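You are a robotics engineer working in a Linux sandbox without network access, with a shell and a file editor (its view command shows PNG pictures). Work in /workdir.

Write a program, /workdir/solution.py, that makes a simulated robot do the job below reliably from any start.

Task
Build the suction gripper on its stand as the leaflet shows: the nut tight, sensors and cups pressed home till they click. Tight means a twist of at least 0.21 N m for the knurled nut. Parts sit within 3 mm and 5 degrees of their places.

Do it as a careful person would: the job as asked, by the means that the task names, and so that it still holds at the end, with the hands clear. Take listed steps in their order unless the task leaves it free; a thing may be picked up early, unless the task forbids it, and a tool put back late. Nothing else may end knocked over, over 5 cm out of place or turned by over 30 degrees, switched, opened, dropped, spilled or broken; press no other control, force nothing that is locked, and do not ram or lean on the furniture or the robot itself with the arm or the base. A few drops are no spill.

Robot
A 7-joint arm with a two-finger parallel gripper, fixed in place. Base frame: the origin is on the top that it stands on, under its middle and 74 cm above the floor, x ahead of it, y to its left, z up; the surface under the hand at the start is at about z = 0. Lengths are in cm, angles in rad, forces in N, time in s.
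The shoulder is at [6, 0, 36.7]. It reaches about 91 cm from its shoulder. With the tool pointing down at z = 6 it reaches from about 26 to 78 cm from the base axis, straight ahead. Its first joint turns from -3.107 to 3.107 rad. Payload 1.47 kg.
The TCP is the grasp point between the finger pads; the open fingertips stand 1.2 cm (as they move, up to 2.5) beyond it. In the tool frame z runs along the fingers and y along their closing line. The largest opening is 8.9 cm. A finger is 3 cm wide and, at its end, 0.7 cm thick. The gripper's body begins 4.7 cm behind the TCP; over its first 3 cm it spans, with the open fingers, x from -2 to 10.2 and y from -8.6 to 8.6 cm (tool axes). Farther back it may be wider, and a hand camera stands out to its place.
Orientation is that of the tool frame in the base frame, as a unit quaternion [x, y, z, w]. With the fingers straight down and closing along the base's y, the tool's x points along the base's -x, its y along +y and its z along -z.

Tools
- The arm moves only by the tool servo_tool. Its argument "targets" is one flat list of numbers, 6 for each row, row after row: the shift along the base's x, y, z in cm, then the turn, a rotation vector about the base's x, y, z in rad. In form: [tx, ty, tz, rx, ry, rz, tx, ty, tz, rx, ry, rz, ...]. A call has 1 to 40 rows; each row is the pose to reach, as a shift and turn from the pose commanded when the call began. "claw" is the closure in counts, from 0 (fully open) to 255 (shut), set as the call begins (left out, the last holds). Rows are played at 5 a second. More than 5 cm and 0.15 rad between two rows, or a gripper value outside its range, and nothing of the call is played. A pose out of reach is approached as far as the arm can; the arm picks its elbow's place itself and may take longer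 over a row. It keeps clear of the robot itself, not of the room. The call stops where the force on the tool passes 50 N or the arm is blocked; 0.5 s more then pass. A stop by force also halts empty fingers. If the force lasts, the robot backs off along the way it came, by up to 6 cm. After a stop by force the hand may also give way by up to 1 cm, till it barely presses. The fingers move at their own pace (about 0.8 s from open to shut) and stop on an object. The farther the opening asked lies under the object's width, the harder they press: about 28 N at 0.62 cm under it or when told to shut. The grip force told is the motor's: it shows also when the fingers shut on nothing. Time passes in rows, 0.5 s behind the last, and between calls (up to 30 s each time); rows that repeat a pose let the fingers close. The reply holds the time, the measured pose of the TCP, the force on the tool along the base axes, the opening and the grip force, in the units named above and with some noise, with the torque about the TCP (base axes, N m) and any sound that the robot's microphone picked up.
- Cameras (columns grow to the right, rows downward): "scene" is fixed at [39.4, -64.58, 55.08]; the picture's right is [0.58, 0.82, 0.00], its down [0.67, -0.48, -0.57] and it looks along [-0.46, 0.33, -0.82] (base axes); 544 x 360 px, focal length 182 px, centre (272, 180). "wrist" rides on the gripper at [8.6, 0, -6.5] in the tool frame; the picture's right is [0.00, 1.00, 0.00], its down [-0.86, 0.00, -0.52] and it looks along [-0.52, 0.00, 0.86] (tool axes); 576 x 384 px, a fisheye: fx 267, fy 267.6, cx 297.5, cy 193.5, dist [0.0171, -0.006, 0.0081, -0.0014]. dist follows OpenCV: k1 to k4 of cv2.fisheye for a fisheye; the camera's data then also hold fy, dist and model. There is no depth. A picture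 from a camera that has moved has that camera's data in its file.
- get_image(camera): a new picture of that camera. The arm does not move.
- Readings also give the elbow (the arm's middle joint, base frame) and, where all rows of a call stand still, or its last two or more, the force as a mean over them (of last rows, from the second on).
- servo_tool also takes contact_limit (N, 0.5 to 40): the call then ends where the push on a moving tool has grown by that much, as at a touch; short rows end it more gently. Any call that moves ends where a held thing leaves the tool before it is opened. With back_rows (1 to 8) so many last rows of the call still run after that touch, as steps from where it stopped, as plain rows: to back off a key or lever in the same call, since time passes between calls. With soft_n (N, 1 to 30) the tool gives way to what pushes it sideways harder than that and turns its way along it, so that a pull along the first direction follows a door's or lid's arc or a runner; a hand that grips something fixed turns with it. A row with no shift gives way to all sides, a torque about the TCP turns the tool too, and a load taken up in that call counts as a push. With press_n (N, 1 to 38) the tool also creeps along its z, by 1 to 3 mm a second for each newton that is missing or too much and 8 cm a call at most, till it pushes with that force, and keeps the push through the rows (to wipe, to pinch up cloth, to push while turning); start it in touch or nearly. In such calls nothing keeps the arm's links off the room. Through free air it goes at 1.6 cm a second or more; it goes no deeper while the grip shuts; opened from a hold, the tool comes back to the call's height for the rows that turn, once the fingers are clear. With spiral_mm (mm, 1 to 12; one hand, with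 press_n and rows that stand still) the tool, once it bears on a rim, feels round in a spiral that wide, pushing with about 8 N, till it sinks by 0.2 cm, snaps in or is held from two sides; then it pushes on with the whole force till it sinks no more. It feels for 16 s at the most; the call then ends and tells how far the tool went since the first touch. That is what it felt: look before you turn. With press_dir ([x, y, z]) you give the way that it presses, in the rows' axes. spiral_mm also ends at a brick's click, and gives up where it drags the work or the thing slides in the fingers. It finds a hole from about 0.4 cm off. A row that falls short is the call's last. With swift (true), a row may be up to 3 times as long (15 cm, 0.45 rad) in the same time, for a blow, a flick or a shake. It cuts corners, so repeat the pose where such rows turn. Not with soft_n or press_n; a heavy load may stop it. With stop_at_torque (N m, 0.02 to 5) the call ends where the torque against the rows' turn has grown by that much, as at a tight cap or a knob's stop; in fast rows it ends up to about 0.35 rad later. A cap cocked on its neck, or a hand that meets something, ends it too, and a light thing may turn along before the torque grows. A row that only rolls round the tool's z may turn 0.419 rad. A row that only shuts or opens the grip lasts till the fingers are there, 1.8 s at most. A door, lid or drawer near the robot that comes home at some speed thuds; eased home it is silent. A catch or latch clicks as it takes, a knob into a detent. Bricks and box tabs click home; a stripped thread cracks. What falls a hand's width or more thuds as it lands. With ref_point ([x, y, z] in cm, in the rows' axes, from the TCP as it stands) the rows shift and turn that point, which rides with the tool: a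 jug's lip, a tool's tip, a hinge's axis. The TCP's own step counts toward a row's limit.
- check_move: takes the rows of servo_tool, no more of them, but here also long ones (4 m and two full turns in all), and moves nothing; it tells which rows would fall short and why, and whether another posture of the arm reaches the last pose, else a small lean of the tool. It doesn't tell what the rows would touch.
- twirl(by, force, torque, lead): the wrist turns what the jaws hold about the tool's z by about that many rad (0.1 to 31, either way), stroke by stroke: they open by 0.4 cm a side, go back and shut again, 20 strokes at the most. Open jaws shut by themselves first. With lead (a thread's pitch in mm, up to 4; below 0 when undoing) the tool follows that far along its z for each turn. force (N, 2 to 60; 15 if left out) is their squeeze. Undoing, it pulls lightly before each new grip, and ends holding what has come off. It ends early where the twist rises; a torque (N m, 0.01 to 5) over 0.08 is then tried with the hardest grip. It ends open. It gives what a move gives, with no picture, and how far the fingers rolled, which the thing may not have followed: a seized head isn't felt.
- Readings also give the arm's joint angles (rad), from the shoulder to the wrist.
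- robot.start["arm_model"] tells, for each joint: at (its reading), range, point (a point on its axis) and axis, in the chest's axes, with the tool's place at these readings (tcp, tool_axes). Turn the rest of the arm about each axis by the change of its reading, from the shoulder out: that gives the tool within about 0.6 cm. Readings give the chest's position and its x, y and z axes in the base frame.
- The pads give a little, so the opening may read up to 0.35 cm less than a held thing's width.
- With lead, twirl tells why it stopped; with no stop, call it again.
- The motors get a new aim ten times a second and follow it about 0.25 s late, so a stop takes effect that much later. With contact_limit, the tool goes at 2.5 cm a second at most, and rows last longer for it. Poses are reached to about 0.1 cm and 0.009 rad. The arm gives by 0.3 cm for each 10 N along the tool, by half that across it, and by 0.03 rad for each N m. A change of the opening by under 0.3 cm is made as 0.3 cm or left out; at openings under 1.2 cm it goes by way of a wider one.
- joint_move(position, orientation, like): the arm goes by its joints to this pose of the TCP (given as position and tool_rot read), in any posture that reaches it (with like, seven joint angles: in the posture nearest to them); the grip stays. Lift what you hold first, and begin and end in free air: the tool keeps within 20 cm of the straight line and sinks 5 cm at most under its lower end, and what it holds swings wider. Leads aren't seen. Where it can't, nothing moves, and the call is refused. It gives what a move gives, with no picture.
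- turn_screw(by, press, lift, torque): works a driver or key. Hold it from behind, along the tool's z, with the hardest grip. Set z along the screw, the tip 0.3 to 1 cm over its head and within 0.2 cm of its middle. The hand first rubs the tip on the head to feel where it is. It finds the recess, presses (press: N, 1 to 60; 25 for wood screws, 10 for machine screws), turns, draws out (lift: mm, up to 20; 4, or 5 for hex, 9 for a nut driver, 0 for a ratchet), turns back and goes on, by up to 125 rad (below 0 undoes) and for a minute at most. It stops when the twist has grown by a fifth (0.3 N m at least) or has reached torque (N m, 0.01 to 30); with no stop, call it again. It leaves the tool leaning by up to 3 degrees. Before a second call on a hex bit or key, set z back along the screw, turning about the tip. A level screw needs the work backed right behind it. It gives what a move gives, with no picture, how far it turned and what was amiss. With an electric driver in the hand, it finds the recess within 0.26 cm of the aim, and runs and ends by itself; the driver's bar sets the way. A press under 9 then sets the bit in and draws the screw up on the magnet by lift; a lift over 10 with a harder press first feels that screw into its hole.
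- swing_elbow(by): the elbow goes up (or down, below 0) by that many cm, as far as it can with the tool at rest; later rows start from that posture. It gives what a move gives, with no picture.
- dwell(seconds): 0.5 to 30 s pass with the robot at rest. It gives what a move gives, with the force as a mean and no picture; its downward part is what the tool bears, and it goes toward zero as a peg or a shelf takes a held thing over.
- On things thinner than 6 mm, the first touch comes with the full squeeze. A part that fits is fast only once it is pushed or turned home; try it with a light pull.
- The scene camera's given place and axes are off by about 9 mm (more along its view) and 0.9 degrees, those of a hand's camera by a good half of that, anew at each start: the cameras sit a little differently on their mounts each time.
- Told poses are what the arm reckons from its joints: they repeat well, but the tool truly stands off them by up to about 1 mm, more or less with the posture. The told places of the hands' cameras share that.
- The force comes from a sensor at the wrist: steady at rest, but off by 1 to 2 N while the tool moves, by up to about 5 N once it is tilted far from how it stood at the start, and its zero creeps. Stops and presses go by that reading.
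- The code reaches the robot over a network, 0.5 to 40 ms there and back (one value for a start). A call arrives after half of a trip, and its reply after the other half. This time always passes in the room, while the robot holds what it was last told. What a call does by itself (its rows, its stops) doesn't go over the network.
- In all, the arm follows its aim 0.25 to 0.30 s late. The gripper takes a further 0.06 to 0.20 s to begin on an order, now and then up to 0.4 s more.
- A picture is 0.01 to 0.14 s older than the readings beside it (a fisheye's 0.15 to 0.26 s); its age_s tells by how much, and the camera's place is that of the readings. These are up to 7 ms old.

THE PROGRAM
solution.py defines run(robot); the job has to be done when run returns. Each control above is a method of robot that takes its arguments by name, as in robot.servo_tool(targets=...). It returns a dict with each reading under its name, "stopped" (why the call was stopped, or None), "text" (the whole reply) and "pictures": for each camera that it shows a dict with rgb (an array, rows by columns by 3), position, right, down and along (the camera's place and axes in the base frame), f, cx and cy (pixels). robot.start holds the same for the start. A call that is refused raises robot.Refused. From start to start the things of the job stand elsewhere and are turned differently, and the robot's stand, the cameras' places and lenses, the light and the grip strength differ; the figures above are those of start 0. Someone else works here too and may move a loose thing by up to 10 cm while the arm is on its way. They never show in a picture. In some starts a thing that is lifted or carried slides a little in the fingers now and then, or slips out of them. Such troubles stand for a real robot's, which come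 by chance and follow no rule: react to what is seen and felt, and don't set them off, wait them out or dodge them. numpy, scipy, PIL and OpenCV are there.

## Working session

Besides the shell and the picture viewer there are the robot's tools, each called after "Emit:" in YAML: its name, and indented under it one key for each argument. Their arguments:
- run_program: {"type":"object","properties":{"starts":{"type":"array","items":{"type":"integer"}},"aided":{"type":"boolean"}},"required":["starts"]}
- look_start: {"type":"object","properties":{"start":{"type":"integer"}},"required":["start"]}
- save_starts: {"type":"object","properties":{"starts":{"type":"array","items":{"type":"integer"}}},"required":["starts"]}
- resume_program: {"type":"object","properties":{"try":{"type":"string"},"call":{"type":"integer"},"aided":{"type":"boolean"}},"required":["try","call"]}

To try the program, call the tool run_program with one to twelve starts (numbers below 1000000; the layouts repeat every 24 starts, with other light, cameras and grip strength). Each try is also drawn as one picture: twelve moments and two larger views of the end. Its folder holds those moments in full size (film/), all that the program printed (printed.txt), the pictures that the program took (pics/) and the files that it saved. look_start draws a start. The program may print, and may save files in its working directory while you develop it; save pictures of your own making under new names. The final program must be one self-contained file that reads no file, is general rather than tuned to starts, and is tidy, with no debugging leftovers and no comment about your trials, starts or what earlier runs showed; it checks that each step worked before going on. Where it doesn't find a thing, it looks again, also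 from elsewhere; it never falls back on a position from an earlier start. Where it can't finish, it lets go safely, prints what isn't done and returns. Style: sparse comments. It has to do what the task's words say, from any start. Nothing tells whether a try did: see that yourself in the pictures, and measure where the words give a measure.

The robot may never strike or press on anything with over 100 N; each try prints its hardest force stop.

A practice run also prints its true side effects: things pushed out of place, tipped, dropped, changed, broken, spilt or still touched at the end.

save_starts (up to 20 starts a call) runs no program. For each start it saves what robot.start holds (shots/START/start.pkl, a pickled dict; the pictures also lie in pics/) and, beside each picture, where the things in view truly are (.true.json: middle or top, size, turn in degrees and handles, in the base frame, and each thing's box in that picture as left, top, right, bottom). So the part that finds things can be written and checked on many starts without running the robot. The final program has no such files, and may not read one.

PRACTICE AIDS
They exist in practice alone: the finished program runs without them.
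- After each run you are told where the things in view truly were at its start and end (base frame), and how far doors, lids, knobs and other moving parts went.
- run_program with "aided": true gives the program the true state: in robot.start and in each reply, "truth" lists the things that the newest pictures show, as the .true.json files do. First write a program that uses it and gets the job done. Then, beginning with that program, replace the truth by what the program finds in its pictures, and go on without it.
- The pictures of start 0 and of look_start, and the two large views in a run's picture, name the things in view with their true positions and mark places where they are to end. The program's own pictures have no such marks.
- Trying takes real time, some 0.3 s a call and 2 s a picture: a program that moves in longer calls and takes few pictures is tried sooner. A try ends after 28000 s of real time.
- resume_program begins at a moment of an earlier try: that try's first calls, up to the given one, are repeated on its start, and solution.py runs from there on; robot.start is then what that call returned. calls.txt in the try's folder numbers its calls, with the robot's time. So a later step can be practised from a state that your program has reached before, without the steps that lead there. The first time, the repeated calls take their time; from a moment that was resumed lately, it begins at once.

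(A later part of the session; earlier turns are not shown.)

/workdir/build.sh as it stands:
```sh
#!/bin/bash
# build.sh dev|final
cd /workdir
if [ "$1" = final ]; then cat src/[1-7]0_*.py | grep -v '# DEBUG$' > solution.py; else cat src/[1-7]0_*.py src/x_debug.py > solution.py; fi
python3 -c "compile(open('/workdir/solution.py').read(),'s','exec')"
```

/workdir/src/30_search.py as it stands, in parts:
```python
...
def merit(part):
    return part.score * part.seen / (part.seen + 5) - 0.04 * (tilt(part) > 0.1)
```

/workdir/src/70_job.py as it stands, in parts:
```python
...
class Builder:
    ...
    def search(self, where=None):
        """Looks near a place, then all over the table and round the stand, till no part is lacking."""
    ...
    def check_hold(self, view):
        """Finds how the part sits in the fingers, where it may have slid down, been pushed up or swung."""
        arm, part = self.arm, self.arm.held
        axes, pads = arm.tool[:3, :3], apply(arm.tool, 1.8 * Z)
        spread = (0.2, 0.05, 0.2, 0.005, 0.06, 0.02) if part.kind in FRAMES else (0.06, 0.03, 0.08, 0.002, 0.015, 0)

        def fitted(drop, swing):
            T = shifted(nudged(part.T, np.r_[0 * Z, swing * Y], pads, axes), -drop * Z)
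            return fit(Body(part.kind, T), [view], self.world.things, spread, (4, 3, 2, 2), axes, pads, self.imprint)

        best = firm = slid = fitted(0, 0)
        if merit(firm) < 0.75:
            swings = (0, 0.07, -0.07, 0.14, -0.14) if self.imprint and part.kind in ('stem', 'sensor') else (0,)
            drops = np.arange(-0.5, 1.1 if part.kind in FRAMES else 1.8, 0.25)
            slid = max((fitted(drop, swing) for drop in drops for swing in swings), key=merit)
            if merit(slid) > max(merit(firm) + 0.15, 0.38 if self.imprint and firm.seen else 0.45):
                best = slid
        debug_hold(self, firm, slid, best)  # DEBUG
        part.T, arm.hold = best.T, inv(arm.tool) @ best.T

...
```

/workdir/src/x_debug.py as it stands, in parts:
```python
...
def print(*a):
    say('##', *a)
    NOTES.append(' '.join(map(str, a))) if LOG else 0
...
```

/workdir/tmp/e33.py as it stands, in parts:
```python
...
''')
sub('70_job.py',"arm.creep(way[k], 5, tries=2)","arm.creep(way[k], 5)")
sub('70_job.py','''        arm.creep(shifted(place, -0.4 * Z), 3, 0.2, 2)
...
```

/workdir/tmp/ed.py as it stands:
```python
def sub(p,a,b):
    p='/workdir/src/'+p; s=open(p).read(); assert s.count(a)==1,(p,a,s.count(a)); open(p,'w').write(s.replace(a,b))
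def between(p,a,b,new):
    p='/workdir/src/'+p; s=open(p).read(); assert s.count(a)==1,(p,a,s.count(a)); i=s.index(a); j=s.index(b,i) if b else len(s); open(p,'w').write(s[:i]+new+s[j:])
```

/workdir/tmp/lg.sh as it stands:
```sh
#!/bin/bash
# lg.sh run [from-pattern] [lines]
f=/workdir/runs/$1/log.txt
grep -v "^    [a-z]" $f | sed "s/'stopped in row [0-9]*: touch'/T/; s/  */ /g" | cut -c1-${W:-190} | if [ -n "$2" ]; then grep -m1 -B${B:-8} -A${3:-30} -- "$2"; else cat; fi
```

```bash
cd /workdir; W=210 B=14 tmp/lg.sh 022_start9 "grip on the carrier" 3; W=210 B=10 tmp/lg.sh 022_start16 "grip on the nut" 14;  W=210 B=8 tmp/lg.sh 022_start10 "is blocked" 12; W=260 B=8 tmp/lg.sh 022_start14 "did not get" 5; grep -h "force passed\|50 N\|stopped in row.*force [^o]" runs/022_start6/log.txt | cut -c1-250
```

```text
 |64 99.8 [58.87, 5.53, 5.76] F [-0.4, -0.3, 0.9] w 0.81 [T]
 put down short 0.03
 put@67 [58.79 5.49 -0. ] yaw -27.0 tilt 0 score 0.68 86 err [-0.1 -0. -0.1] T0
 take cup [41.86 25.86 0.81] yaw -3.1 tilt 77 by [44.01 25.74 2.96] yaw -3.1 tilt 163 open 4.1 cost 2.53 legs 2 [49.31 -6.26 2.69] yaw -8.2 tilt 120
 seen@71 [41.81 25.83 0.8 ] yaw -2.3 tilt 77 score 0.85 110 err [-0.1 -0. -0.1] T77
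 width 2.16 point [-0.01 0.02 1.86]
 learn@75 [ 0.03 0.02 -0.01] 0.44 44 err [-0.1 -0. -0.1] T78
 hold@80 w 2.16 firm [-0.06 0. -0.13] [-0. 0.1 -0. ] 0.70 44 slid [-0.87 -0. 0.5 ] [-0. -0. -0.] 0.90 44 err [-0. -0. -0.] T1 SLID
 put down short -0.42
 put@85 [50.67 -6.43 -0. ] yaw -7.8 tilt 0 score 0.92 108 err [-0.1 -0. -0. ] T0
 take carrier [13.16 30.29 -0. ] yaw 3.0 tilt 0 by [13.16 30.29 2.54] yaw 3.0 tilt 180 open 5.1 cost 0.55 legs 2 False
 seen@90 [13.07 30.34 -0. ] yaw 3.1 tilt 0 score 0.87 153 err [-0.2 0. -0. ] T0 Y3.0
 |91 145.6 [13.11, 30.36, 3.1] F [-0.3, 0.1, 0.9] w 5.12 [T]
 width 0.0
## the grip on the carrier failed; trying again
 posture [ 0.3 -0.02 -0.32 -0. -0.14 0.01 0.1 ] [ 1.35 -0.28 0. 2.74 0. 0.68 -0.24]
 |106 164.6 [12.07, 30.58, 19.75] F [0.1, 0.2, 0.2] w 8.84 ['out of reach, approached as far as the arm can: row 1']
 elbow [ 5.2 -0.9 -0.5] [ 5.2 -0.9 -0.4] 0.04 0.8
 |57 103.1 [51.16, -5.3, 2.77] F [0.0, 0.0, 0.5] w 2.11 [T]
 |58 104.1 [51.14, -5.29, 2.77] F [-0.6, 0.2, 0.6] w 2.11 [T]
 put down short -0.03
 put@61 [51.26 -5.23 -0. ] yaw -32.4 tilt 0 score 0.92 104 err [ 0.2 0.2 -0. ] T0
 take nut [40.91 14.07 -0.04] yaw 0.0 tilt 0 by [40.91 14.07 2.74] yaw 82.0 tilt 180 open 4.2 cost 0.16 legs 2 [60.15 -4.31 2.78] yaw -4.6 tilt 180
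 |64 117.3 [40.9, 14.07, 10.05] F [0.2, 0.3, -0.1] w 4.28 ['out of reach, approached as far as the arm can: row 1']
 elbow [ 3.3 -9.6 -1.7] [ 1.4 -3.6 -0.2] 0.11 1.3
 posture [-0.56 0.04 0.5 -0.01 -0.31 0.02 0.23] [ 0.38 0.21 0. 2.59 -0. 0.35 -1.05]
 seen@66 [40.93 14.1 -0.04] yaw 0.0 tilt 0 score 0.83 64 err [ 0.1 0.2 -0.1] T0
 width 0.0
## the grip on the nut failed; trying again
 posture [-0.46 -0.01 0.45 0. 0.07 -0.01 -0.06] [ 0.36 -0.07 0. 2.54 -0. 0.68 1.02]
 posture [-0.39 -0.01 0.4 -0. 0.04 0. -0.02] [ 0.39 -0.06 0. 2.52 -0. 0.68 -0.25]
 posture [-0.33 -0.01 0.33 -0. 0.05 0. -0.04] [ 0.41 -0.09 0. 2.56 -0. 0.68 -1.53]
world@82 stand [38.12 21.67 -0.03] yaw 0.1 tilt 0 mount [-0.39 -0.09 0.03] extent [-58. 61. -41. 37.] leaflet 0.91 lacking []
 take nut [35.4 14.39 -0.05] yaw 0.0 tilt 0 by [35.4 14.39 2.73] yaw 101.1 tilt 180 open 4.2 cost 0.38 legs 2 [60.15 -4.31 2.78] yaw -4.6 tilt 180
 posture [-0.34 0.01 0.32 -0.01 -0.11 0.01 0.08] [ 0.46 0.1 0. 2.76 -0. 0.29 -1.31]
 seen@86 [35.4 14.39 -0.05] yaw 0.0 tilt 0 score 0.82 64 err [ 0.1 0.2 -0.1] T0
 width 2.79 point [0.02 0.04 1.79]
 learn@90 [-0.03 0.13 0. ] 0.93 40 err [ 0.1 0.2 -0.1] T0
 hold@94 w 2.79 firm [-0.01 -0. -0.02] [-0. -0. 0.] 0.29 41 slid [ 0.07 -0.01 -0.11] [ 0. -0.1 -0. ] 0.31 41 err [ 0.2 -0. 0. ] T0 
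 |96 169.3 [60.14, -4.29, 2.75] F [-0.2, 0.5, 0.4] w 2.79 [T]
 |97 170.3 [60.13, -4.29, 2.75] F [0.0, 0.3, 0.5] w 2.79 [T]
 put down short -0.03
 put@100 [60.18 -4.16 -0. ] yaw -105.6 tilt 0 score 0.73 64 err [ 0.2 0.1 -0. ] T0
 sink short 0.01 off [ 0.01 -0.07]
 confirm stem [ 0.03 -0.04 -0. ] score 0.78 71
 mounted@184 [59.63 -9.15 6.26] yaw -44.9 tilt 0 score 0.78 71 err [ 0.1 -0. -0.1] T0
 take guide [21.77 18. 0.02] yaw 108.6 tilt 0 by [21.77 18. 2.57] yaw 108.6 tilt 180 open 4.4 cost 1.43 legs 2 False
 posture [-0.61 -0.02 0.77 -0.02 0.46 0.02 -0.3 ] [ 0.85 -0.13 0. 3.06 0. 0.21 -1.04]
 seen@194 [21.79 17.95 0.01] yaw 108.6 tilt 0 score 0.97 166 err [ 0.1 -0.1 0. ] T0 Y-71.0
 |195 278.9 [21.84, 18.01, 9.09] F [-0.2, -0.5, -0.8] w 4.35 ["stopped in row 4: the arm was blocked (arm near the robot's body); the commanded pose is now the measured one"]
 |196 279.7 [21.86, 18.01, 9.05] F [0.2, -0.5, -0.2] w 4.35 ["stopped in row 2: the arm was blocked (arm near the robot's body); the commanded pose is now the measured one"]
## the way to the guide is blocked; trying again
 |201 288.3 [22.71, 17.73, 19.82] F [-0.1, -0.4, -0.5] w 8.85 ['out of reach, approached as far as the arm can: row 1']
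 elbow [-10.7 11.2 -4.4] [-5.2 5.2 -0.9] 0.07 1.2
 posture [-0.38 -0.05 0.46 -0.01 0.38 0.04 -0.27] [ 0.81 -0.62 0. 2.99 0. 0.77 1.01]
 |208 297.1 [26.14, 14.01, 18.95] F [-0.7, -0.8, -1.0] w 8.85 ['out of reach, approached as far as the arm can: row 1']
 elbow [ 2.2 -6.6 -0.9] [ 1.5 -4.7 -0.5] 0.05 0.9
 posture [ 0.36 -0.04 -0.4 0.01 -0.21 -0.05 0.16] [ 0.37 -0.42 0. 2.88 0.41 0.89 -2.32]
world@210 stand [52.79 -8.27 0.01] yaw -44.9 tilt 0 mount [0.26 0.26 0.83] extent [-58. 60. -41. 37.] leaflet 0.92 lacking []
 posture [ 0.31 0.01 -0.32 0. 0.06 -0. -0.05] [-0.17 0.13 0. 2.17 0. 0.84 1.05]
 take guide [21.77 17.97 0.02] yaw 108.6 tilt 0 by [21.77 17.97 2.57] yaw -71.4 tilt 180 open 4.4 cost 1.74 legs 2 False
 posture [-0.34 -0. 0.43 -0.01 0.26 0.01 -0.18] [ 0.85 -0.13 0. 3.06 0. 0.21 2.1 ]
 seen@221 [21.76 17.97 0.01] yaw 108.6 tilt 0 score 0.97 170 err [ 0.1 -0. 0. ] T0 Y-71.0
 width 3.6 point [0.06 0.04 1.9 ]
 press True [-4.4 -2.2 18.4] 12.99
 confirm sensor [ 0.01 0.05 -0.01] score 0.84 66
 mounted@323 [31.54 7.5 8.41] yaw -90.0 tilt 0 score 0.84 66 err [ 0. -0.1 -0. ] T0
 take sensor [ 13.17 -14.35 0.02] yaw 0.0 tilt 0 by [ 13.31 -14.63 4.59] yaw -63.4 tilt 169 open 2.9 cost 0.40 legs 2 [ 28.75 -42.38 4.56] yaw -61.8 tilt 169
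 |326 717.0 [13.34, -14.65, 14.74] F [0.2, -0.1, 0.1] w 2.75 ['out of reach, approached as far as the arm can: row 1']
 elbow [-6.1 -3.3 -0.8] [-4.1 -2.3 -0.3] 0.03 1.0
 |327 717.8 [13.35, -14.57, 12.48] F [0.8, 0.6, -0.4] w 2.75 ["out of reach, approached as far as the arm can: row 1 (row 1: the arm would meet the robot's body; short by 0.7 cm and 0.0 rad)"]
 posture [ 0.25 -0.06 -0.35 -0.01 -0.28 0.06 0.18] [-1.11 -0.43 0. 3.14 0. 0.63 0. ]
## the arm did not get there; trying again
 posture [-0.82 -0.08 0.84 0.02 0.33 -0.05 -0.24] [ 1.08 -0.14 0. 2.59 -0.51 0.49 1.17]
 |340 735.7 [16.16, 22.07, 22.89] F [0.8, 0.1, 0.3] w 8.88 ['out of reach, approached as far as the arm can: row 1']
 elbow [-16. 3.2 -5.1] [-5.3 0.8 -0.6] 0.05 1.3
 |347 744.6 [16.01, -15.13, 28.22] F [0.6, 0.0, 0.3] w 8.88 ['out of reach, approached as far as the arm can: row 1']
 elbow [-14.9 -18.8 -8.2] [-5.2 -3.9 -0.7] 0.07 1.4
     |460 836.5 [32.63, 26.61, 12.36] F [-0.2, 0.2, 0.3] w 1.36 ['stopped in row 2: the force on the tool passed its limit at 50 N (the readings are from after the stop); the commanded pose is now the measured one']
```

```bash
cd /workdir; W=210 B=10 tmp/lg.sh 022_start6 "passed its limit" 5;  W=210 B=16 tmp/lg.sh 022_start21 "does not click" 3; W=210 B=12 tmp/lg.sh 022_start12 "does not click" 1
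```

```text
 width 1.36 point [-0.03 0.05 1.63]
 learn@440 [0.06 0.01 0. ] 0.24 30 err [-0.1 0. -0. ] T1
 hold@445 w 1.36 firm [-0.03 -0.01 -0.02] [ 0. -0.1 -0. ] 0.66 30 slid [-0.03 -0.01 -0.02] [ 0. -0.1 -0. ] 0.66 30 err [-0. 0.1 0. ] T1 
 base moved [-0.02 -0.02 0.01] -0.05 score 0.78 122
 |448 818.6 [32.57, 26.7, 13.93] F [-0.2, 0.3, -0.2] w 1.36 [T]
 |449 819.6 [32.56, 26.7, 13.91] F [-0.6, 0.0, -0.3] w 1.36 [T]
 |450 820.5 [32.53, 26.7, 13.88] F [-0.4, 0.2, -0.6] w 1.36 [T]
 sink short 0.75 off [0.01 0.04]
 |451 828.3 [32.48, 26.52, 12.88] F [-0.6, 1.4, 0.6] w 1.36 ['the tool went since the first touch: [-0.07, -0.13, 0.01]', 'stopped in row 3: it sank and bears again, or is held from two sides; the commanded pos
 sink short -0.25 off [-0.04 -0.14]
 |460 836.5 [32.63, 26.61, 12.36] F [-0.2, 0.2, 0.3] w 1.36 ['stopped in row 2: the force on the tool passed its limit at 50 N (the readings are from after the stop); the commanded pose is now the measured one'
 press False [-9.8 -8.6 31.3] 12.32
## the sensor does not click; trying again
 hold@473 w 1.36 firm [-0. -0. -0.01] [-0. 0. -0.] 0.02 30 slid [-0.17 0. -0.48] [ 0. -3.9 -0. ] 0.60 30 err [ 0. 0.1 -0.3] T1 SLID
 |475 855.9 [53.87, 5.53, 4.26] F [0.1, 0.7, 0.5] w 1.36 [T]
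 |476 856.9 [53.85, 5.56, 4.26] F [-0.2, 0.8, 0.7] w 1.36 [T]
 mounted@367 [31.82 20.93 11.82] yaw 44.1 tilt 0 score 0.85 106 err [-0.1 -0.2 0. ] T0
 take cup [40.23 48.78 -0.01] yaw 0.0 tilt 0 by [40.23 48.78 2.73] yaw -35.1 tilt 180 open 4.1 cost 0.24 legs 2 False
 seen@371 [40.13 48.87 -0. ] yaw 0.0 tilt 0 score 0.91 103 err [-0.2 -0. -0. ] T0
 width 2.13 point [-0. 0.02 1.12]
 learn@375 [-0.1 0.07 -0. ] 0.43 44 err [-0.3 -0. -0. ] T3
 posture [-0.31 -0. 0.32 -0. 0.09 0. -0.07] [ 0.93 -0.15 0. 2.71 0.01 0.58 0.14]
 hold@379 w 2.13 firm [ 0. -0.02 0. ] [ 0. 0. -0.] 0.45 42 slid [ 0. -0.02 0. ] [ 0. 0. -0.] 0.45 42 err [-0.1 -0.4 -0.1] T3 
 base moved [ 0.07 -0.04 0.01] -0.19 score 0.71 117
 |382 710.2 [26.09, 27.07, 15.28] F [0.6, 0.2, 0.2] w 2.52 [T]
 |383 711.2 [26.1, 27.08, 15.28] F [0.5, 0.0, 0.3] w 2.52 [T]
 |384 712.2 [26.11, 27.09, 15.28] F [0.4, -0.1, 0.5] w 2.52 [T]
 sink short 0.64 off [0.07 0.06]
 |385 719.2 [26.18, 27.04, 14.66] F [-0.7, -1.1, 2.9] w 2.52 ['the tool went since the first touch: [0.02, -0.12, -0.61]', 'stopped in row 3: it sank and bears again, or is held from two sides; the commanded po
 |386 720.3 [26.18, 27.06, 14.66] F [-0.2, -0.9, 2.9] w 2.52 [T]
 sink short 0.02 off [0.14 0.03]
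 press False [ 0.1 0. 13.1] 12.25
## the cup does not click; trying again
 hold@408 w 2.65 firm [-0. -0. -0.] [-0. 0. -0.] 0.00 42 slid [-0. 0. -0.26] [-0. 0. -0.] 0.13 42 err [ 0. -0.1 -2.3] T11 
 |410 749.4 [51.2, 2.38, 2.43] F [1.1, 0.2, 0.0] w 2.65 [T]
 put down short -0.35
 take cup [ 3.87 -44.88 -0.01] yaw -17.1 tilt 0 by [ 3.87 -44.88 2.73] yaw -92.7 tilt 180 open 4.1 cost 0.00 legs 2 False
 posture [ 0.37 0.03 -0.34 -0.01 0.28 0.03 -0.2 ] [-1.62 0.37 0. 2.32 -0. 0.45 0. ]
 seen@325 [ 3.84 -44.86 -0.01] yaw -17.1 tilt 0 score 0.90 105 err [ 0. 0. -0.] T0
 width 2.11 point [-0.04 0.02 1.12]
 learn@329 [-0. 0.05 0. ] 0.40 45 err [ 0. 0. -0.] T2
 hold@333 w 2.49 firm [-0.02 0.02 -0.03] [-0. -0.1 -0. ] 0.57 43 slid [-0.02 0.02 -0.03] [-0. -0.1 -0. ] 0.57 43 err [ 0.1 0.2 -0.2] T8 
 base moved [ 0.04 -0.01 -0. ] -0.04 score 0.76 129
 |336 666.9 [22.68, -27.33, 14.71] F [-0.9, 0.1, 2.1] w 2.49 [T]
 |337 668.0 [22.7, -27.34, 14.7] F [-1.1, 0.5, 2.5] w 2.49 [T]
 |338 669.1 [22.69, -27.34, 14.71] F [-1.0, 0.3, 1.7] w 2.49 [T]
 sink short 0.24 off [ 0.05 -0. ]
 press False [-5.7 5.5 32.5] 14.24
## the cup does not click; trying again
 posture [ 0.37 0.02 -0.35 -0.01 0.29 0.03 -0.22] [-1.62 0.37 0. 2.33 -0. 0.43 0. ]
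```

```bash
cd /workdir; python3 - <<'E'
import glob,re,numpy as np
out={'cup':[],'sensor':[]}
for f in glob.glob('runs/02[2]*/log.txt')+glob.glob('runs/019*/log.txt'):
    kind=None;z=None
    for l in open(f):
        m=re.match(r' take (\w+)',l)
        if m: kind=m.group(1)
        m=re.match(r'\s+\|\d+ [\d.]+ \[[-\d.]+, [-\d.]+, ([-\d.]+)\]',l)
        if m: z=float(m.group(1))
        m=re.search(r'sink short ([-\d.]+)',l)
        if m: goal=z-float(m.group(1));short=float(m.group(1))
        m=re.search(r'press (\w+) \[(.*)\] ([\d.]+)',l)
        if m and m.group(1)=='True': out[kind].append((float(m.group(3))-goal,float(m.group(2).split()[2]),short))
for k,v in out.items(): print(k,len(v),np.percentile(v,[0,5,50,95,100],axis=0).T.round(2))
E
```

```text
cup 63 [[-1.96 -0.14 -0.03  0.04  0.14]
 [ 0.4  12.92 16.1  19.66 20.6 ]
 [-0.05  0.    0.12  0.18  0.26]]
sensor 34 [[-1.500e-01 -1.200e-01 -2.000e-02  5.000e-02  5.000e-02]
 [ 6.000e-01  1.460e+01  1.860e+01  2.197e+01  2.260e+01]
 [-1.200e-01  1.000e-02  1.300e-01  1.800e-01  1.900e-01]]
```

```bash
cd /workdir; grep -n "press True" runs/02[2]*/log.txt runs/019*/log.txt | awk '$NF<12.9 && $NF>0' | grep -v " 1[23]\.[0-9]* *$" | head; for f in runs/022*/log.txt runs/019*/log.txt; do grep -B9 -A2 "press True" $f | grep -B9 -A2 "press True.* 12\.[0-8][0-9]*$" | grep -q "confirm cup" && { echo $f; grep -B9 -A2 "press True.* 12\.[0-8][0-9]*$" $f | cut -c1-170 | tail -12; } ; done
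```

```text
runs/022_start9/log.txt
   base moved [0.01 0.01 0.  ] 0.06 score 0.71 114
     |425 816.5 [27.45, 22.4, 15.37] F [-0.1, -0.5, 0.3] w 2.48 ['stopped in row 5: touch']
     |426 817.6 [27.44, 22.45, 15.32] F [0.0, 0.0, 0.1] w 2.48 ['stopped in row 3: touch']
     |427 818.8 [27.44, 22.49, 15.26] F [0.0, 0.4, 0.0] w 2.48 ['stopped in row 3: touch']
   sink short 0.65 off [0.03 0.09]
     |428 836.5 [27.66, 22.54, 14.53] F [4.5, 1.1, 7.3] w 2.48 ['the tool went since the first touch: [0.21, -0.01, -0.19]']
     |429 837.6 [27.66, 22.54, 14.59] F [1.5, -0.4, 2.8] w 2.48 ['stopped in row 1: touch']
   sink short -0.02 off [0.25 0.14]
     |443 851.1 [27.74, 22.54, 12.65] F [-0.2, -5.5, 15.2] w 2.76 ['heard: snap']
   press True [-0.2 -5.5 15.2] 12.65
   confirm cup [ 0.01 -0.02 -0.02] score 0.87 110
   mounted@447 [27.43 22.37 11.82] yaw 0.3 tilt 0 score 0.87 110 err [-0.2  0.1  0. ] T0
```

```bash
cd /workdir/tmp && cat > e34.py <<'E'
from ed import *
sub('70_job.py',"        if merit(firm) < 0.75:\n","        if merit(firm) < (0.5 if part.kind == 'cup' else 0.75):\n")
E
python3 e34.py && cd .. && ./build.sh dev && echo ok
```

```text
ok
```

Emit:
run_program:
  starts: [24,25,26,27,28,29,30,31,32,33,34,35]
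  aided: true

```text
start 24: the program ran to its end; ended at 750 s after 408 calls; force stops 0; side effects: none; picture: runs/023_start24/film.png
truly, at the start (base frame, cm): carrier frame middle [33.7, -17.4, 1.2], turned -179.0 degrees; guide frame middle [31.1, 0.1, 0.5], turned -91.0 degrees; cup stem middle [22.8, -36.9, 3.2], turned 55.0 degrees; cup stem middle [41.7, -29.8, 3.2], turned 34.0 degrees; cup stem middle [10.6, -54.4, 3.2], turned 148.0 degrees; cup stem middle [52.4, -56.1, 3.2], turned -155.0 degrees; suction cup middle [37.9, -35.9, 1.1], turned 86.0 degrees; suction cup middle [42.3, -43.4, 1.1], turned -71.0 degrees; suction cup middle [31.4, -64.4, 2.7], turned -83.0 degrees; suction cup middle [43.9, -54.7, 1.1], turned -116.0 degrees; board sensor middle [16.4, -66.1, 2.0], turned 152.0 degrees; board sensor middle [36.6, -40.2, 2.0], turned -101.0 degrees; knurled nut middle [29.7, -51.5, 2.4], turned -164.0 degrees; leaflet middle [56.9, -30.8, 13.3], turned -90.0 degrees
truly, at the end (base frame, cm): carrier frame middle [31.5, -33.0, 7.4], turned 91.0 degrees; guide frame middle [31.4, -33.0, 9.1], turned 91.0 degrees; cup stem middle [27.3, -27.5, 9.4], turned 16.0 degrees; cup stem middle [35.7, -27.4, 9.4], turned -13.0 degrees; cup stem middle [27.4, -38.5, 9.4], turned 145.0 degrees; cup stem middle [35.8, -38.4, 9.4], turned 104.0 degrees; suction cup middle [27.4, -38.5, 12.9], turned -14.0 degrees; suction cup middle [27.3, -27.5, 12.9], turned -96.0 degrees; suction cup middle [35.8, -38.5, 12.9], turned -104.0 degrees; suction cup middle [35.7, -27.4, 12.9], turned -166.0 degrees; board sensor middle [31.5, -38.5, 10.4], turned 144.0 degrees; board sensor middle [31.4, -27.5, 10.4], turned -139.0 degrees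; knurled nut middle [31.5, -33.0, 10.1], turned 141.0 degrees; leaflet middle [56.9, -30.8, 13.3], turned -90.0 degrees; parts holder middle [30.7, -55.1, 0.8], turned -88.0 degrees
The gripper is built. [408 calls, 75 pictures, 1194 s, cpu 32]

start 25: the program ran to its end; ended at 241 s after 170 calls; force stops 0; side effects: none; picture: runs/023_start25/film.png
truly, at the start (base frame, cm): carrier frame middle [25.1, 26.7, 1.2], turned 2.0 degrees; guide frame middle [28.9, 8.9, 0.5], turned -73.0 degrees; cup stem middle [35.2, 25.9, 3.2], turned 136.0 degrees; cup stem middle [82.3, 33.3, 3.2], turned 176.0 degrees; cup stem middle [70.7, 3.3, 3.2], turned 3.0 degrees; cup stem middle [57.2, 32.0, 3.2], turned 72.0 degrees; suction cup middle [52.5, 16.0, 1.1], turned -113.0 degrees; suction cup middle [47.3, 28.2, 1.1], turned 69.0 degrees; suction cup middle [72.4, 9.6, 1.1], turned -177.0 degrees; board sensor middle [41.1, 29.5, 2.0], turned -15.0 degrees; board sensor middle [65.1, 32.1, 2.0], turned 17.0 degrees; knurled nut middle [46.1, 13.5, 0.8], turned 77.0 degrees
truly, at the end (base frame, cm): carrier frame middle [25.1, 26.7, 1.2], turned 2.0 degrees; guide frame middle [28.9, 8.9, 0.5], turned -73.0 degrees; cup stem middle [35.2, 25.9, 3.2], turned 136.0 degrees; cup stem middle [82.3, 33.3, 3.2], turned 176.0 degrees; cup stem middle [70.7, 3.3, 3.2], turned 3.0 degrees; cup stem middle [57.2, 32.0, 3.2], turned 72.0 degrees; suction cup middle [52.5, 16.0, 1.1], turned -113.0 degrees; suction cup middle [47.3, 28.2, 1.1], turned 69.0 degrees; suction cup middle [85.6, 15.1, 1.1], turned -151.0 degrees; suction cup middle [72.4, 9.6, 1.1], turned -177.0 degrees; board sensor middle [41.1, 29.5, 2.0], turned -15.0 degrees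; board sensor middle [65.1, 32.1, 2.0], turned 17.0 degrees; knurled nut middle [46.1, 13.5, 0.8], turned 77.0 degrees
the stand was not found; trying again | the stand was not found; trying again | the stand was not found; trying again | the stand was not found; trying again | the stand was not found; trying again | the stand was not found; trying again | the stand was not found; trying again | the stand was not found; trying again | the stand was not found; trying again | Giving up: the stand was not found. | Not mounted: carrier, stem, stem, stem, stem, guide, nut, sensor, sensor, cup, cup, cup, cup. [170 calls, 50 pictures, 345 s, cpu 24]

start 26: the program ran to its end; ended at 813 s after 458 calls; force stops 0; side effects: none; picture: runs/023_start26/film.png
truly, at the start (base frame, cm): carrier frame middle [19.2, 20.9, 1.2], turned -108.0 degrees; guide frame middle [1.9, 28.2, 0.5], turned 20.0 degrees; cup stem middle [73.5, 43.9, 3.2], turned -141.0 degrees; cup stem middle [22.2, 34.2, 3.2], turned -26.0 degrees; cup stem middle [47.7, 21.0, 3.2], turned 144.0 degrees; cup stem middle [62.8, 9.5, 3.2], turned 50.0 degrees; suction cup middle [35.8, 34.4, 1.1], turned 66.0 degrees; suction cup middle [58.2, 13.0, 1.1], turned -1.0 degrees; suction cup middle [53.2, 39.0, 1.1], turned 112.0 degrees; suction cup middle [65.7, 28.0, 2.7], turned 3.0 degrees; board sensor middle [70.0, 8.5, 2.0], turned 108.0 degrees; board sensor middle [37.9, 39.1, 2.0], turned -10.0 degrees; knurled nut middle [45.9, 14.2, 0.8], turned -133.0 degrees; leaflet middle [38.0, 52.4, 13.3], turned 0.0 degrees; parts holder middle [64.2, 27.1, 0.8], turned 0.0 degrees
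truly, at the end (base frame, cm): carrier frame middle [38.0, 26.5, 7.4], turned 1.0 degrees; guide frame middle [38.0, 26.6, 9.1], turned -179.0 degrees; cup stem middle [43.5, 30.8, 9.4], turned -173.0 degrees; cup stem middle [32.6, 22.2, 9.4], turned -91.0 degrees; cup stem middle [32.5, 30.6, 9.4], turned 121.0 degrees; cup stem middle [43.6, 22.4, 9.4], turned 41.0 degrees; suction cup middle [43.5, 30.8, 12.9], turned 3.0 degrees; suction cup middle [32.5, 30.6, 12.9], turned -14.0 degrees; suction cup middle [32.6, 22.2, 12.9], turned 178.0 degrees; suction cup middle [43.6, 22.4, 12.9], turned -22.0 degrees; board sensor middle [43.5, 26.7, 10.4], turned 100.0 degrees; board sensor middle [32.5, 26.5, 10.4], turned -46.0 degrees; knurled nut middle [38.0, 26.5, 10.1], turned -151.0 degrees; leaflet middle [38.0, 52.4, 13.3], turned 0.0 degrees; parts holder middle [64.2, 27.1, 0.8], turned 0.0 degrees
The gripper is built. [458 calls, 83 pictures, 1214 s, cpu 28]

start 27: the program ran to its end; ended at 797 s after 444 calls; force stops 0; side effects: none; picture: runs/023_start27/film.png
truly, at the start (base frame, cm): carrier frame middle [19.0, 22.0, 1.2], turned -60.0 degrees; guide frame middle [6.9, 39.1, 0.5], turned 5.0 degrees; cup stem middle [34.7, 38.6, 3.2], turned -133.0 degrees; cup stem middle [53.6, 42.2, 3.2], turned 38.0 degrees; cup stem middle [34.1, 44.4, 3.2], turned -80.0 degrees; cup stem middle [39.4, 20.4, 3.2], turned 112.0 degrees; suction cup middle [67.9, 19.5, 1.1], turned -153.0 degrees; suction cup middle [33.9, 15.9, 1.1], turned 138.0 degrees; suction cup middle [41.1, 27.4, 1.1], turned 102.0 degrees; suction cup middle [48.8, 44.8, 1.1], turned -89.0 degrees; board sensor middle [22.2, 35.5, 2.0], turned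 55.0 degrees; board sensor middle [40.3, 44.5, 2.0], turned 77.0 degrees; knurled nut middle [61.1, 44.8, 0.8], turned 101.0 degrees; leaflet middle [33.0, 57.4, 13.3], turned 0.0 degrees
truly, at the end (base frame, cm): carrier frame middle [33.0, 31.5, 7.4], turned 0.0 degrees; guide frame middle [32.9, 31.5, 9.1], turned 0.0 degrees; cup stem middle [27.4, 27.4, 9.4], turned 113.0 degrees; cup stem middle [27.5, 35.8, 9.4], turned -108.0 degrees; cup stem middle [38.5, 27.3, 9.4], turned 81.0 degrees; suction cup middle [38.6, 35.7, 12.9], turned -170.0 degrees; suction cup middle [27.4, 27.4, 12.9], turned 108.0 degrees; suction cup middle [38.5, 27.3, 12.9], turned 139.0 degrees; suction cup middle [27.5, 35.8, 12.9], turned -15.0 degrees; board sensor middle [38.4, 31.5, 10.4], turned -9.0 degrees; board sensor middle [27.4, 31.6, 10.4], turned 55.0 degrees; knurled nut middle [33.0, 31.5, 10.1], turned 33.0 degrees; leaflet middle [33.0, 57.4, 13.3], turned 0.0 degrees; parts holder middle [56.0, 30.5, 0.8], turned 0.0 degrees
the sensor slipped out; trying again | the sensor slipped out; trying again | The gripper is built. [444 calls, 84 pictures, 1235 s, cpu 34]

start 28: the program ran to its end; ended at 880 s after 454 calls; force stops 0; side effects: none; picture: runs/023_start28/film.png
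truly, at the start (base frame, cm): carrier frame middle [28.8, 26.2, 1.2], turned -59.0 degrees; guide frame middle [7.9, 26.6, 0.5], turned 18.0 degrees; cup stem middle [76.7, 32.4, 3.2], turned -65.0 degrees; cup stem middle [69.6, -1.3, 3.2], turned -118.0 degrees; cup stem middle [70.3, 3.5, 3.2], turned 102.0 degrees; cup stem middle [45.9, 30.3, 3.2], turned 168.0 degrees; suction cup middle [50.5, 15.9, 1.1], turned 79.0 degrees; suction cup middle [46.2, 8.6, 1.1], turned 53.0 degrees; suction cup middle [80.8, 23.0, 1.1], turned 67.0 degrees; suction cup middle [65.4, 9.0, 1.1], turned 83.0 degrees; board sensor middle [60.9, 33.1, 2.0], turned -4.0 degrees; board sensor middle [70.5, 34.1, 2.0], turned -153.0 degrees; knurled nut middle [66.3, 16.0, 2.4], turned 11.0 degrees
truly, at the end (base frame, cm): carrier frame middle [48.0, 21.5, 7.4], turned 180.0 degrees; guide frame middle [48.0, 21.5, 9.1], turned -1.0 degrees; cup stem middle [53.5, 17.2, 9.4], turned -119.0 degrees; cup stem middle [42.6, 25.7, 9.4], turned 99.0 degrees; cup stem middle [42.5, 17.4, 9.4], turned 127.0 degrees; suction cup middle [42.6, 25.7, 12.9], turned -15.0 degrees; suction cup middle [42.5, 17.4, 12.9], turned 56.0 degrees; suction cup middle [53.6, 25.7, 12.9], turned 64.0 degrees; suction cup middle [53.5, 17.2, 12.9], turned 14.0 degrees; board sensor middle [42.5, 21.5, 10.4], turned -34.0 degrees; board sensor middle [53.5, 21.4, 10.4], turned 180.0 degrees; knurled nut middle [48.0, 21.5, 10.1], turned -31.0 degrees; leaflet middle [50.6, 47.5, 13.3], turned 0.0 degrees; parts holder middle [68.8, 19.8, 0.8], turned -1.0 degrees
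The gripper is built. [454 calls, 84 pictures, 1417 s, cpu 54]

start 29: the program ran to its end; ended at 883 s after 456 calls; force stops 10, the hardest at 68 N; side effects: none; picture: runs/023_start29/film.png
truly, at the start (base frame, cm): carrier frame middle [33.6, 10.1, 1.2], turned 127.0 degrees; guide frame middle [20.4, 29.6, 0.5], turned 92.0 degrees; cup stem middle [52.3, 8.1, 3.2], turned -95.0 degrees; cup stem middle [72.1, 44.6, 3.2], turned 73.0 degrees; cup stem middle [49.3, 16.3, 3.2], turned -74.0 degrees; suction cup middle [68.0, 34.9, 1.1], turned -96.0 degrees; suction cup middle [42.5, 36.1, 1.1], turned 167.0 degrees; suction cup middle [50.0, 30.4, 1.1], turned 90.0 degrees; suction cup middle [57.9, 11.6, 1.1], turned 96.0 degrees; board sensor middle [62.2, 12.4, 2.0], turned 126.0 degrees; board sensor middle [58.9, -1.5, 2.0], turned 45.0 degrees; knurled nut middle [77.2, 14.4, 0.8], turned 123.0 degrees; leaflet middle [39.0, 50.7, 13.3], turned -1.0 degrees
truly, at the end (base frame, cm): carrier frame middle [43.0, 26.5, 7.4], turned 180.0 degrees; guide frame middle [42.9, 26.5, 9.1], turned 0.0 degrees; cup stem middle [37.5, 30.7, 9.4], turned -105.0 degrees; cup stem middle [48.5, 30.7, 9.4], turned 34.0 degrees; cup stem middle [48.4, 22.3, 9.4], turned -79.0 degrees; cup stem middle [37.4, 22.3, 9.4], turned -95.0 degrees; suction cup middle [68.0, 34.9, 1.1], turned -96.0 degrees; suction cup middle [42.5, 36.1, 1.1], turned 167.0 degrees; suction cup middle [51.1, -4.5, 1.1], turned 49.0 degrees; suction cup middle [57.9, 11.6, 1.1], turned 96.0 degrees; board sensor middle [62.2, 12.4, 2.0], turned 126.0 degrees; board sensor middle [58.9, -1.5, 2.0], turned 45.0 degrees; knurled nut middle [43.0, 26.5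, 10.1], turned 73.0 degrees; leaflet middle [39.0, 50.7, 13.3], turned -1.0 degrees; parts holder middle [66.0, 25.5, 0.8], turned 0.0 degrees
the carrier slipped out; trying again | the nut does not get tight; trying again | the nut slipped out; trying again | the nut slipped out; trying again | the nut slipped out; trying again | the nut slipped out; trying again | the nut slipped out; trying again | the nut slipped out; trying again | the nut slipped out; trying again | the nut slipped out; trying again | Giving up: the nut slipped out. | Not mounted: nut, sensor, sensor, cup, cup, cup, cup. [456 calls, 99 pictures, 1310 s, cpu 35]

start 30: the program ran to its end; ended at 840 s after 471 calls; force stops 0; side effects: none; picture: runs/023_start30/film.png
truly, at the start (base frame, cm): carrier frame middle [20.2, 16.6, 1.2], turned -2.0 degrees; guide frame middle [1.5, 27.5, 0.5], turned 9.0 degrees; cup stem middle [45.8, 34.1, 3.2], turned -59.0 degrees; cup stem middle [45.4, 9.2, 3.2], turned 71.0 degrees; cup stem middle [68.9, 8.2, 3.2], turned 125.0 degrees; cup stem middle [78.4, 29.1, 3.2], turned -125.0 degrees; suction cup middle [63.2, 10.6, 1.1], turned -12.0 degrees; suction cup middle [54.0, 15.0, 1.1], turned -60.0 degrees; suction cup middle [43.4, 22.3, 2.1], turned -7.0 degrees; suction cup middle [41.5, 17.1, 1.1], turned 88.0 degrees; board sensor middle [58.0, 44.3, 2.0], turned -131.0 degrees; board sensor middle [45.0, 28.7, 2.0], turned 116.0 degrees; knurled nut middle [65.7, 22.9, 2.4], turned -170.0 degrees; leaflet middle [30.6, 48.0, 13.3], turned -2.0 degrees; parts holder middle [61.0, 25.5, 0.8], turned 0.0 degrees
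truly, at the end (base frame, cm): carrier frame middle [38.0, 26.5, 7.4], turned 0.0 degrees; guide frame middle [38.0, 26.5, 9.1], turned -1.0 degrees; cup stem middle [32.5, 30.8, 9.4], turned -98.0 degrees; cup stem middle [32.5, 22.4, 9.4], turned 58.0 degrees; cup stem middle [43.5, 22.3, 9.4], turned 119.0 degrees; suction cup middle [32.5, 30.8, 12.9], turned -23.0 degrees; suction cup middle [32.5, 22.4, 12.9], turned -137.0 degrees; suction cup middle [43.5, 22.3, 12.9], turned 8.0 degrees; suction cup middle [43.6, 30.7, 12.9], turned 61.0 degrees; board sensor middle [32.5, 26.6, 10.4], turned -171.0 degrees; board sensor middle [43.5, 26.5, 10.4], turned 80.0 degrees; knurled nut middle [38.0, 26.5, 10.1], turned 136.0 degrees; leaflet middle [30.6, 48.0, 13.3], turned -2.0 degrees; parts holder middle [61.0, 25.5, 0.8], turned 0.0 degrees
The gripper is built. [471 calls, 88 pictures, 1304 s, cpu 36]

start 31: the program ran to its end; ended at 1012 s after 588 calls; force stops 0; side effects: none; picture: runs/023_start31/film.png
truly, at the start (base frame, cm): carrier frame middle [31.2, 9.8, 1.2], turned 57.0 degrees; guide frame middle [22.6, -6.0, 0.5], turned 44.0 degrees; cup stem middle [55.0, 19.8, 3.2], turned 66.0 degrees; cup stem middle [41.4, 36.1, 3.2], turned -37.0 degrees; cup stem middle [59.0, 59.9, 3.2], turned -33.0 degrees; cup stem middle [70.9, 24.0, 3.2], turned 116.0 degrees; suction cup middle [45.7, 16.2, 1.1], turned -155.0 degrees; suction cup middle [39.7, 17.2, 1.1], turned -159.0 degrees; suction cup middle [35.6, 33.0, 1.1], turned -145.0 degrees; suction cup middle [72.3, 45.5, 1.1], turned 95.0 degrees; board sensor middle [29.8, 21.9, 2.0], turned -46.0 degrees; board sensor middle [55.6, 26.8, 2.0], turned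 93.0 degrees; knurled nut middle [63.5, 32.8, 0.8], turned 99.0 degrees; leaflet middle [20.9, 43.4, 13.3], turned 40.0 degrees
truly, at the end (base frame, cm): carrier frame middle [40.0, 27.9, 7.4], turned 46.0 degrees; guide frame middle [40.0, 28.0, 9.1], turned 46.0 degrees; cup stem middle [33.2, 27.0, 9.4], turned -38.0 degrees; cup stem middle [40.9, 34.8, 9.4], turned -33.0 degrees; cup stem middle [46.8, 29.0, 9.4], turned 141.0 degrees; suction cup middle [39.1, 21.1, 12.9], turned -132.0 degrees; suction cup middle [33.2, 27.0, 12.9], turned -171.0 degrees; suction cup middle [46.8, 29.0, 12.9], turned -58.0 degrees; suction cup middle [40.9, 34.8, 12.9], turned 106.0 degrees; board sensor middle [43.8, 31.9, 10.4], turned -43.0 degrees; board sensor middle [36.1, 24.1, 10.4], turned 102.0 degrees; knurled nut middle [40.0, 27.9, 10.1], turned 83.0 degrees; leaflet middle [20.9, 43.4, 13.3], turned 40.0 degrees; parts holder middle [56.9, 43.5, 0.8], turned 45.0 degrees
the cup slipped out; trying again | the cup is not where it was; trying again | the cup does not click; trying again | The gripper is built. [588 calls, 109 pictures, 1627 s, cpu 45]

start 32: the program ran to its end; ended at 901 s after 511 calls; force stops 0; side effects: none; picture: runs/023_start32/film.png
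truly, at the start (base frame, cm): carrier frame middle [30.4, 21.4, 1.2], turned 24.0 degrees; guide frame middle [10.3, 33.8, 0.5], turned -101.0 degrees; cup stem middle [43.1, 3.7, 3.2], turned -172.0 degrees; cup stem middle [51.1, 0.5, 3.2], turned -85.0 degrees; cup stem middle [55.0, 27.0, 3.2], turned -133.0 degrees; suction cup middle [58.0, 12.0, 1.1], turned 90.0 degrees; suction cup middle [49.1, 25.1, 1.1], turned -103.0 degrees; suction cup middle [71.0, 27.6, 1.1], turned -58.0 degrees; board sensor middle [77.0, 29.0, 2.0], turned 65.0 degrees; board sensor middle [48.0, 6.6, 2.0], turned 42.0 degrees; knurled nut middle [44.5, 26.8, 0.8], turned 75.0 degrees
truly, at the end (base frame, cm): carrier frame middle [48.0, 16.5, 7.4], turned -1.0 degrees; guide frame middle [48.0, 16.5, 9.1], turned 179.0 degrees; cup stem middle [42.5, 12.4, 9.4], turned -179.0 degrees; cup stem middle [53.5, 12.2, 9.4], turned -86.0 degrees; cup stem middle [53.6, 20.6, 9.4], turned -121.0 degrees; cup stem middle [42.6, 20.8, 9.4], turned -162.0 degrees; suction cup middle [53.6, 20.6, 12.9], turned -73.0 degrees; suction cup middle [42.5, 12.4, 12.9], turned 77.0 degrees; suction cup middle [42.6, 20.8, 12.9], turned -118.0 degrees; suction cup middle [53.5, 12.2, 12.9], turned 146.0 degrees; board sensor middle [53.5, 16.4, 10.4], turned 44.0 degrees; board sensor middle [42.5, 16.6, 10.4], turned 33.0 degrees; knurled nut middle [48.0, 16.5, 10.1], turned 5.0 degrees; leaflet middle [50.4, 42.5, 13.3], turned -1.0 degrees; parts holder middle [72.1, 15.5, 0.8], turned -4.0 degrees
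the cup is not where it was; trying again | The gripper is built. [511 calls, 100 pictures, 1365 s, cpu 43]

start 33: the program ran to its end; ended at 1000 s after 499 calls; force stops 0; side effects: none; picture: runs/023_start33/film.png
truly, at the start (base frame, cm): carrier frame middle [13.3, 30.3, 1.2], turned 3.0 degrees; guide frame middle [-7.3, 28.5, 0.5], turned 31.0 degrees; cup stem middle [33.5, 34.9, 3.2], turned -99.0 degrees; cup stem middle [26.7, 37.6, 3.2], turned 49.0 degrees; cup stem middle [37.2, 20.4, 3.2], turned 57.0 degrees; cup stem middle [41.7, 32.0, 3.2], turned 140.0 degrees; suction cup middle [50.6, 11.7, 1.1], turned 148.0 degrees; suction cup middle [43.0, 25.8, 1.1], turned -141.0 degrees; suction cup middle [41.4, 12.4, 1.1], turned -76.0 degrees; suction cup middle [70.8, 33.4, 1.1], turned -78.0 degrees; board sensor middle [62.4, 13.4, 2.0], turned 152.0 degrees; board sensor middle [58.7, 41.7, 2.0], turned -99.0 degrees; knurled nut middle [63.5, 29.8, 2.4], turned -13.0 degrees; leaflet middle [34.2, 52.5, 13.3], turned 1.0 degrees; parts holder middle [56.0, 25.5, 0.8], turned 0.0 degrees
truly, at the end (base frame, cm): carrier frame middle [33.0, 26.5, 7.4], turned -1.0 degrees; guide frame middle [-7.3, 28.5, 0.5], turned 31.0 degrees; cup stem middle [27.5, 22.4, 9.5], turned -150.0 degrees; cup stem middle [27.5, 30.8, 9.5], turned 4.0 degrees; cup stem middle [38.5, 22.2, 9.5], turned 24.0 degrees; cup stem middle [41.8, 19.5, 0.7], turned 20.0 degrees; suction cup middle [59.4, 4.9, 1.1], turned 118.0 degrees; suction cup middle [51.0, -6.5, 1.1], turned -177.0 degrees; suction cup middle [51.1, 2.4, 1.1], turned -93.0 degrees; suction cup middle [70.8, 33.4, 1.1], turned -78.0 degrees; board sensor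 middle [62.4, 13.4, 2.0], turned 152.0 degrees; board sensor middle [58.7, 41.7, 2.0], turned -99.0 degrees; knurled nut middle [63.5, 29.8, 2.4], turned -13.0 degrees; leaflet middle [34.2, 52.5, 13.3], turned 1.0 degrees; parts holder middle [56.0, 25.5, 0.8], turned 0.0 degrees
the stem slipped out; trying again | the cup slipped out; trying again | the grip on the cup failed; trying again | the cup is not where it was; trying again | no stem can be gripped; trying again | no stem can be gripped; trying again | no stem was found; trying again | no stem can be gripped; trying again | no stem can be gripped; trying again | no stem can be gripped; trying again | Giving up: the stem is not where it was. | Not mounted: stem, guide, nut, sensor, sensor, cup, cup, cup, cup. [499 calls, 123 pictures, 1677 s, cpu 578]

start 34: the program ran to its end; ended at 854 s after 475 calls; force stops 0; side effects: none; picture: runs/023_start34/film.png
truly, at the start (base frame, cm): carrier frame middle [33.9, -5.5, 1.2], turned 77.0 degrees; guide frame middle [21.7, 18.0, 0.5], turned -71.0 degrees; cup stem middle [46.3, -21.0, 3.2], turned 100.0 degrees; cup stem middle [69.0, -10.9, 3.2], turned 105.0 degrees; cup stem middle [52.9, 2.0, 3.2], turned -143.0 degrees; cup stem middle [77.5, -36.5, 3.2], turned 5.0 degrees; suction cup middle [57.5, -10.1, 2.1], turned 175.0 degrees; suction cup middle [66.3, -6.9, 1.1], turned -137.0 degrees; suction cup middle [51.5, -29.2, 1.1], turned -154.0 degrees; suction cup middle [65.4, -24.7, 2.7], turned 131.0 degrees; board sensor middle [82.1, -19.3, 2.0], turned -13.0 degrees; board sensor middle [51.5, -39.0, 2.0], turned -40.0 degrees; knurled nut middle [74.9, -31.3, 0.8], turned 148.0 degrees
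truly, at the end (base frame, cm): carrier frame middle [52.7, -8.1, 7.4], turned -44.0 degrees; guide frame middle [52.7, -8.1, 9.1], turned -44.0 degrees; cup stem middle [45.9, -7.3, 9.4], turned 80.0 degrees; cup stem middle [51.7, -1.3, 9.4], turned 70.0 degrees; cup stem middle [53.8, -15.0, 9.4], turned 170.0 degrees; cup stem middle [59.6, -8.9, 9.4], turned -13.0 degrees; suction cup middle [59.6, -8.9, 12.9], turned 155.0 degrees; suction cup middle [45.9, -7.3, 12.9], turned -56.0 degrees; suction cup middle [53.8, -15.0, 12.9], turned -167.0 degrees; suction cup middle [51.7, -1.3, 12.9], turned 108.0 degrees; board sensor middle [56.7, -12.0, 10.4], turned -43.0 degrees; board sensor middle [48.8, -4.3, 10.4], turned -44.0 degrees; knurled nut middle [52.7, -8.1, 10.1], turned 109.0 degrees; leaflet middle [71.9, 6.8, 13.3], turned -46.0 degrees; parts holder middle [65.9, -23.7, 0.8], turned -47.0 degrees
there is no clear way; trying again | The gripper is built. [475 calls, 89 pictures, 1367 s, cpu 40]

start 35: the program ran to its end; ended at 867 s after 459 calls; force stops 0; side effects: none; picture: runs/023_start35/film.png
truly, at the start (base frame, cm): carrier frame middle [32.4, 17.2, 1.2], turned -155.0 degrees; guide frame middle [22.0, 31.0, 0.5], turned -52.0 degrees; cup stem middle [26.0, 6.2, 3.2], turned 145.0 degrees; cup stem middle [50.6, 9.0, 3.2], turned 62.0 degrees; cup stem middle [59.5, 1.2, 3.2], turned 102.0 degrees; cup stem middle [48.4, -29.4, 3.2], turned -2.0 degrees; suction cup middle [59.1, -3.4, 1.1], turned 147.0 degrees; suction cup middle [39.6, -13.2, 1.1], turned -51.0 degrees; suction cup middle [65.6, -17.7, 2.7], turned -107.0 degrees; suction cup middle [73.0, -15.8, 1.1], turned 108.0 degrees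; board sensor middle [46.7, 13.5, 2.0], turned -73.0 degrees; board sensor middle [73.2, -4.3, 2.0], turned -21.0 degrees; knurled nut middle [50.2, -20.8, 1.0], turned -143.0 degrees; leaflet middle [61.0, 18.8, 13.3], turned -47.0 degrees; parts holder middle [59.4, -17.4, 0.8], turned -45.0 degrees
truly, at the end (base frame, cm): carrier frame middle [42.1, 2.4, 7.4], turned 134.0 degrees; guide frame middle [42.1, 2.5, 9.1], turned 134.0 degrees; cup stem middle [35.2, 3.5, 9.4], turned 83.0 degrees; cup stem middle [41.3, 9.3, 9.4], turned 22.0 degrees; cup stem middle [42.9, -4.4, 9.4], turned 76.0 degrees; suction cup middle [42.9, -4.4, 12.9], turned 97.0 degrees; suction cup middle [35.2, 3.5, 12.9], turned -104.0 degrees; suction cup middle [41.3, 9.3, 12.9], turned -135.0 degrees; suction cup middle [49.0, 1.4, 12.9], turned 31.0 degrees; board sensor middle [38.3, 6.5, 10.4], turned -106.0 degrees; board sensor middle [45.9, -1.5, 10.4], turned -17.0 degrees; knurled nut middle [42.1, 2.5, 10.1], turned -87.0 degrees; leaflet middle [61.0, 18.8, 13.3], turned -47.0 degrees; parts holder middle [59.4, -17.4, 0.8], turned -45.0 degrees
the way to the carrier is blocked; trying again | the nut is not where it was; trying again | The gripper is built. [459 calls, 91 pictures, 1349 s, cpu 53]
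```

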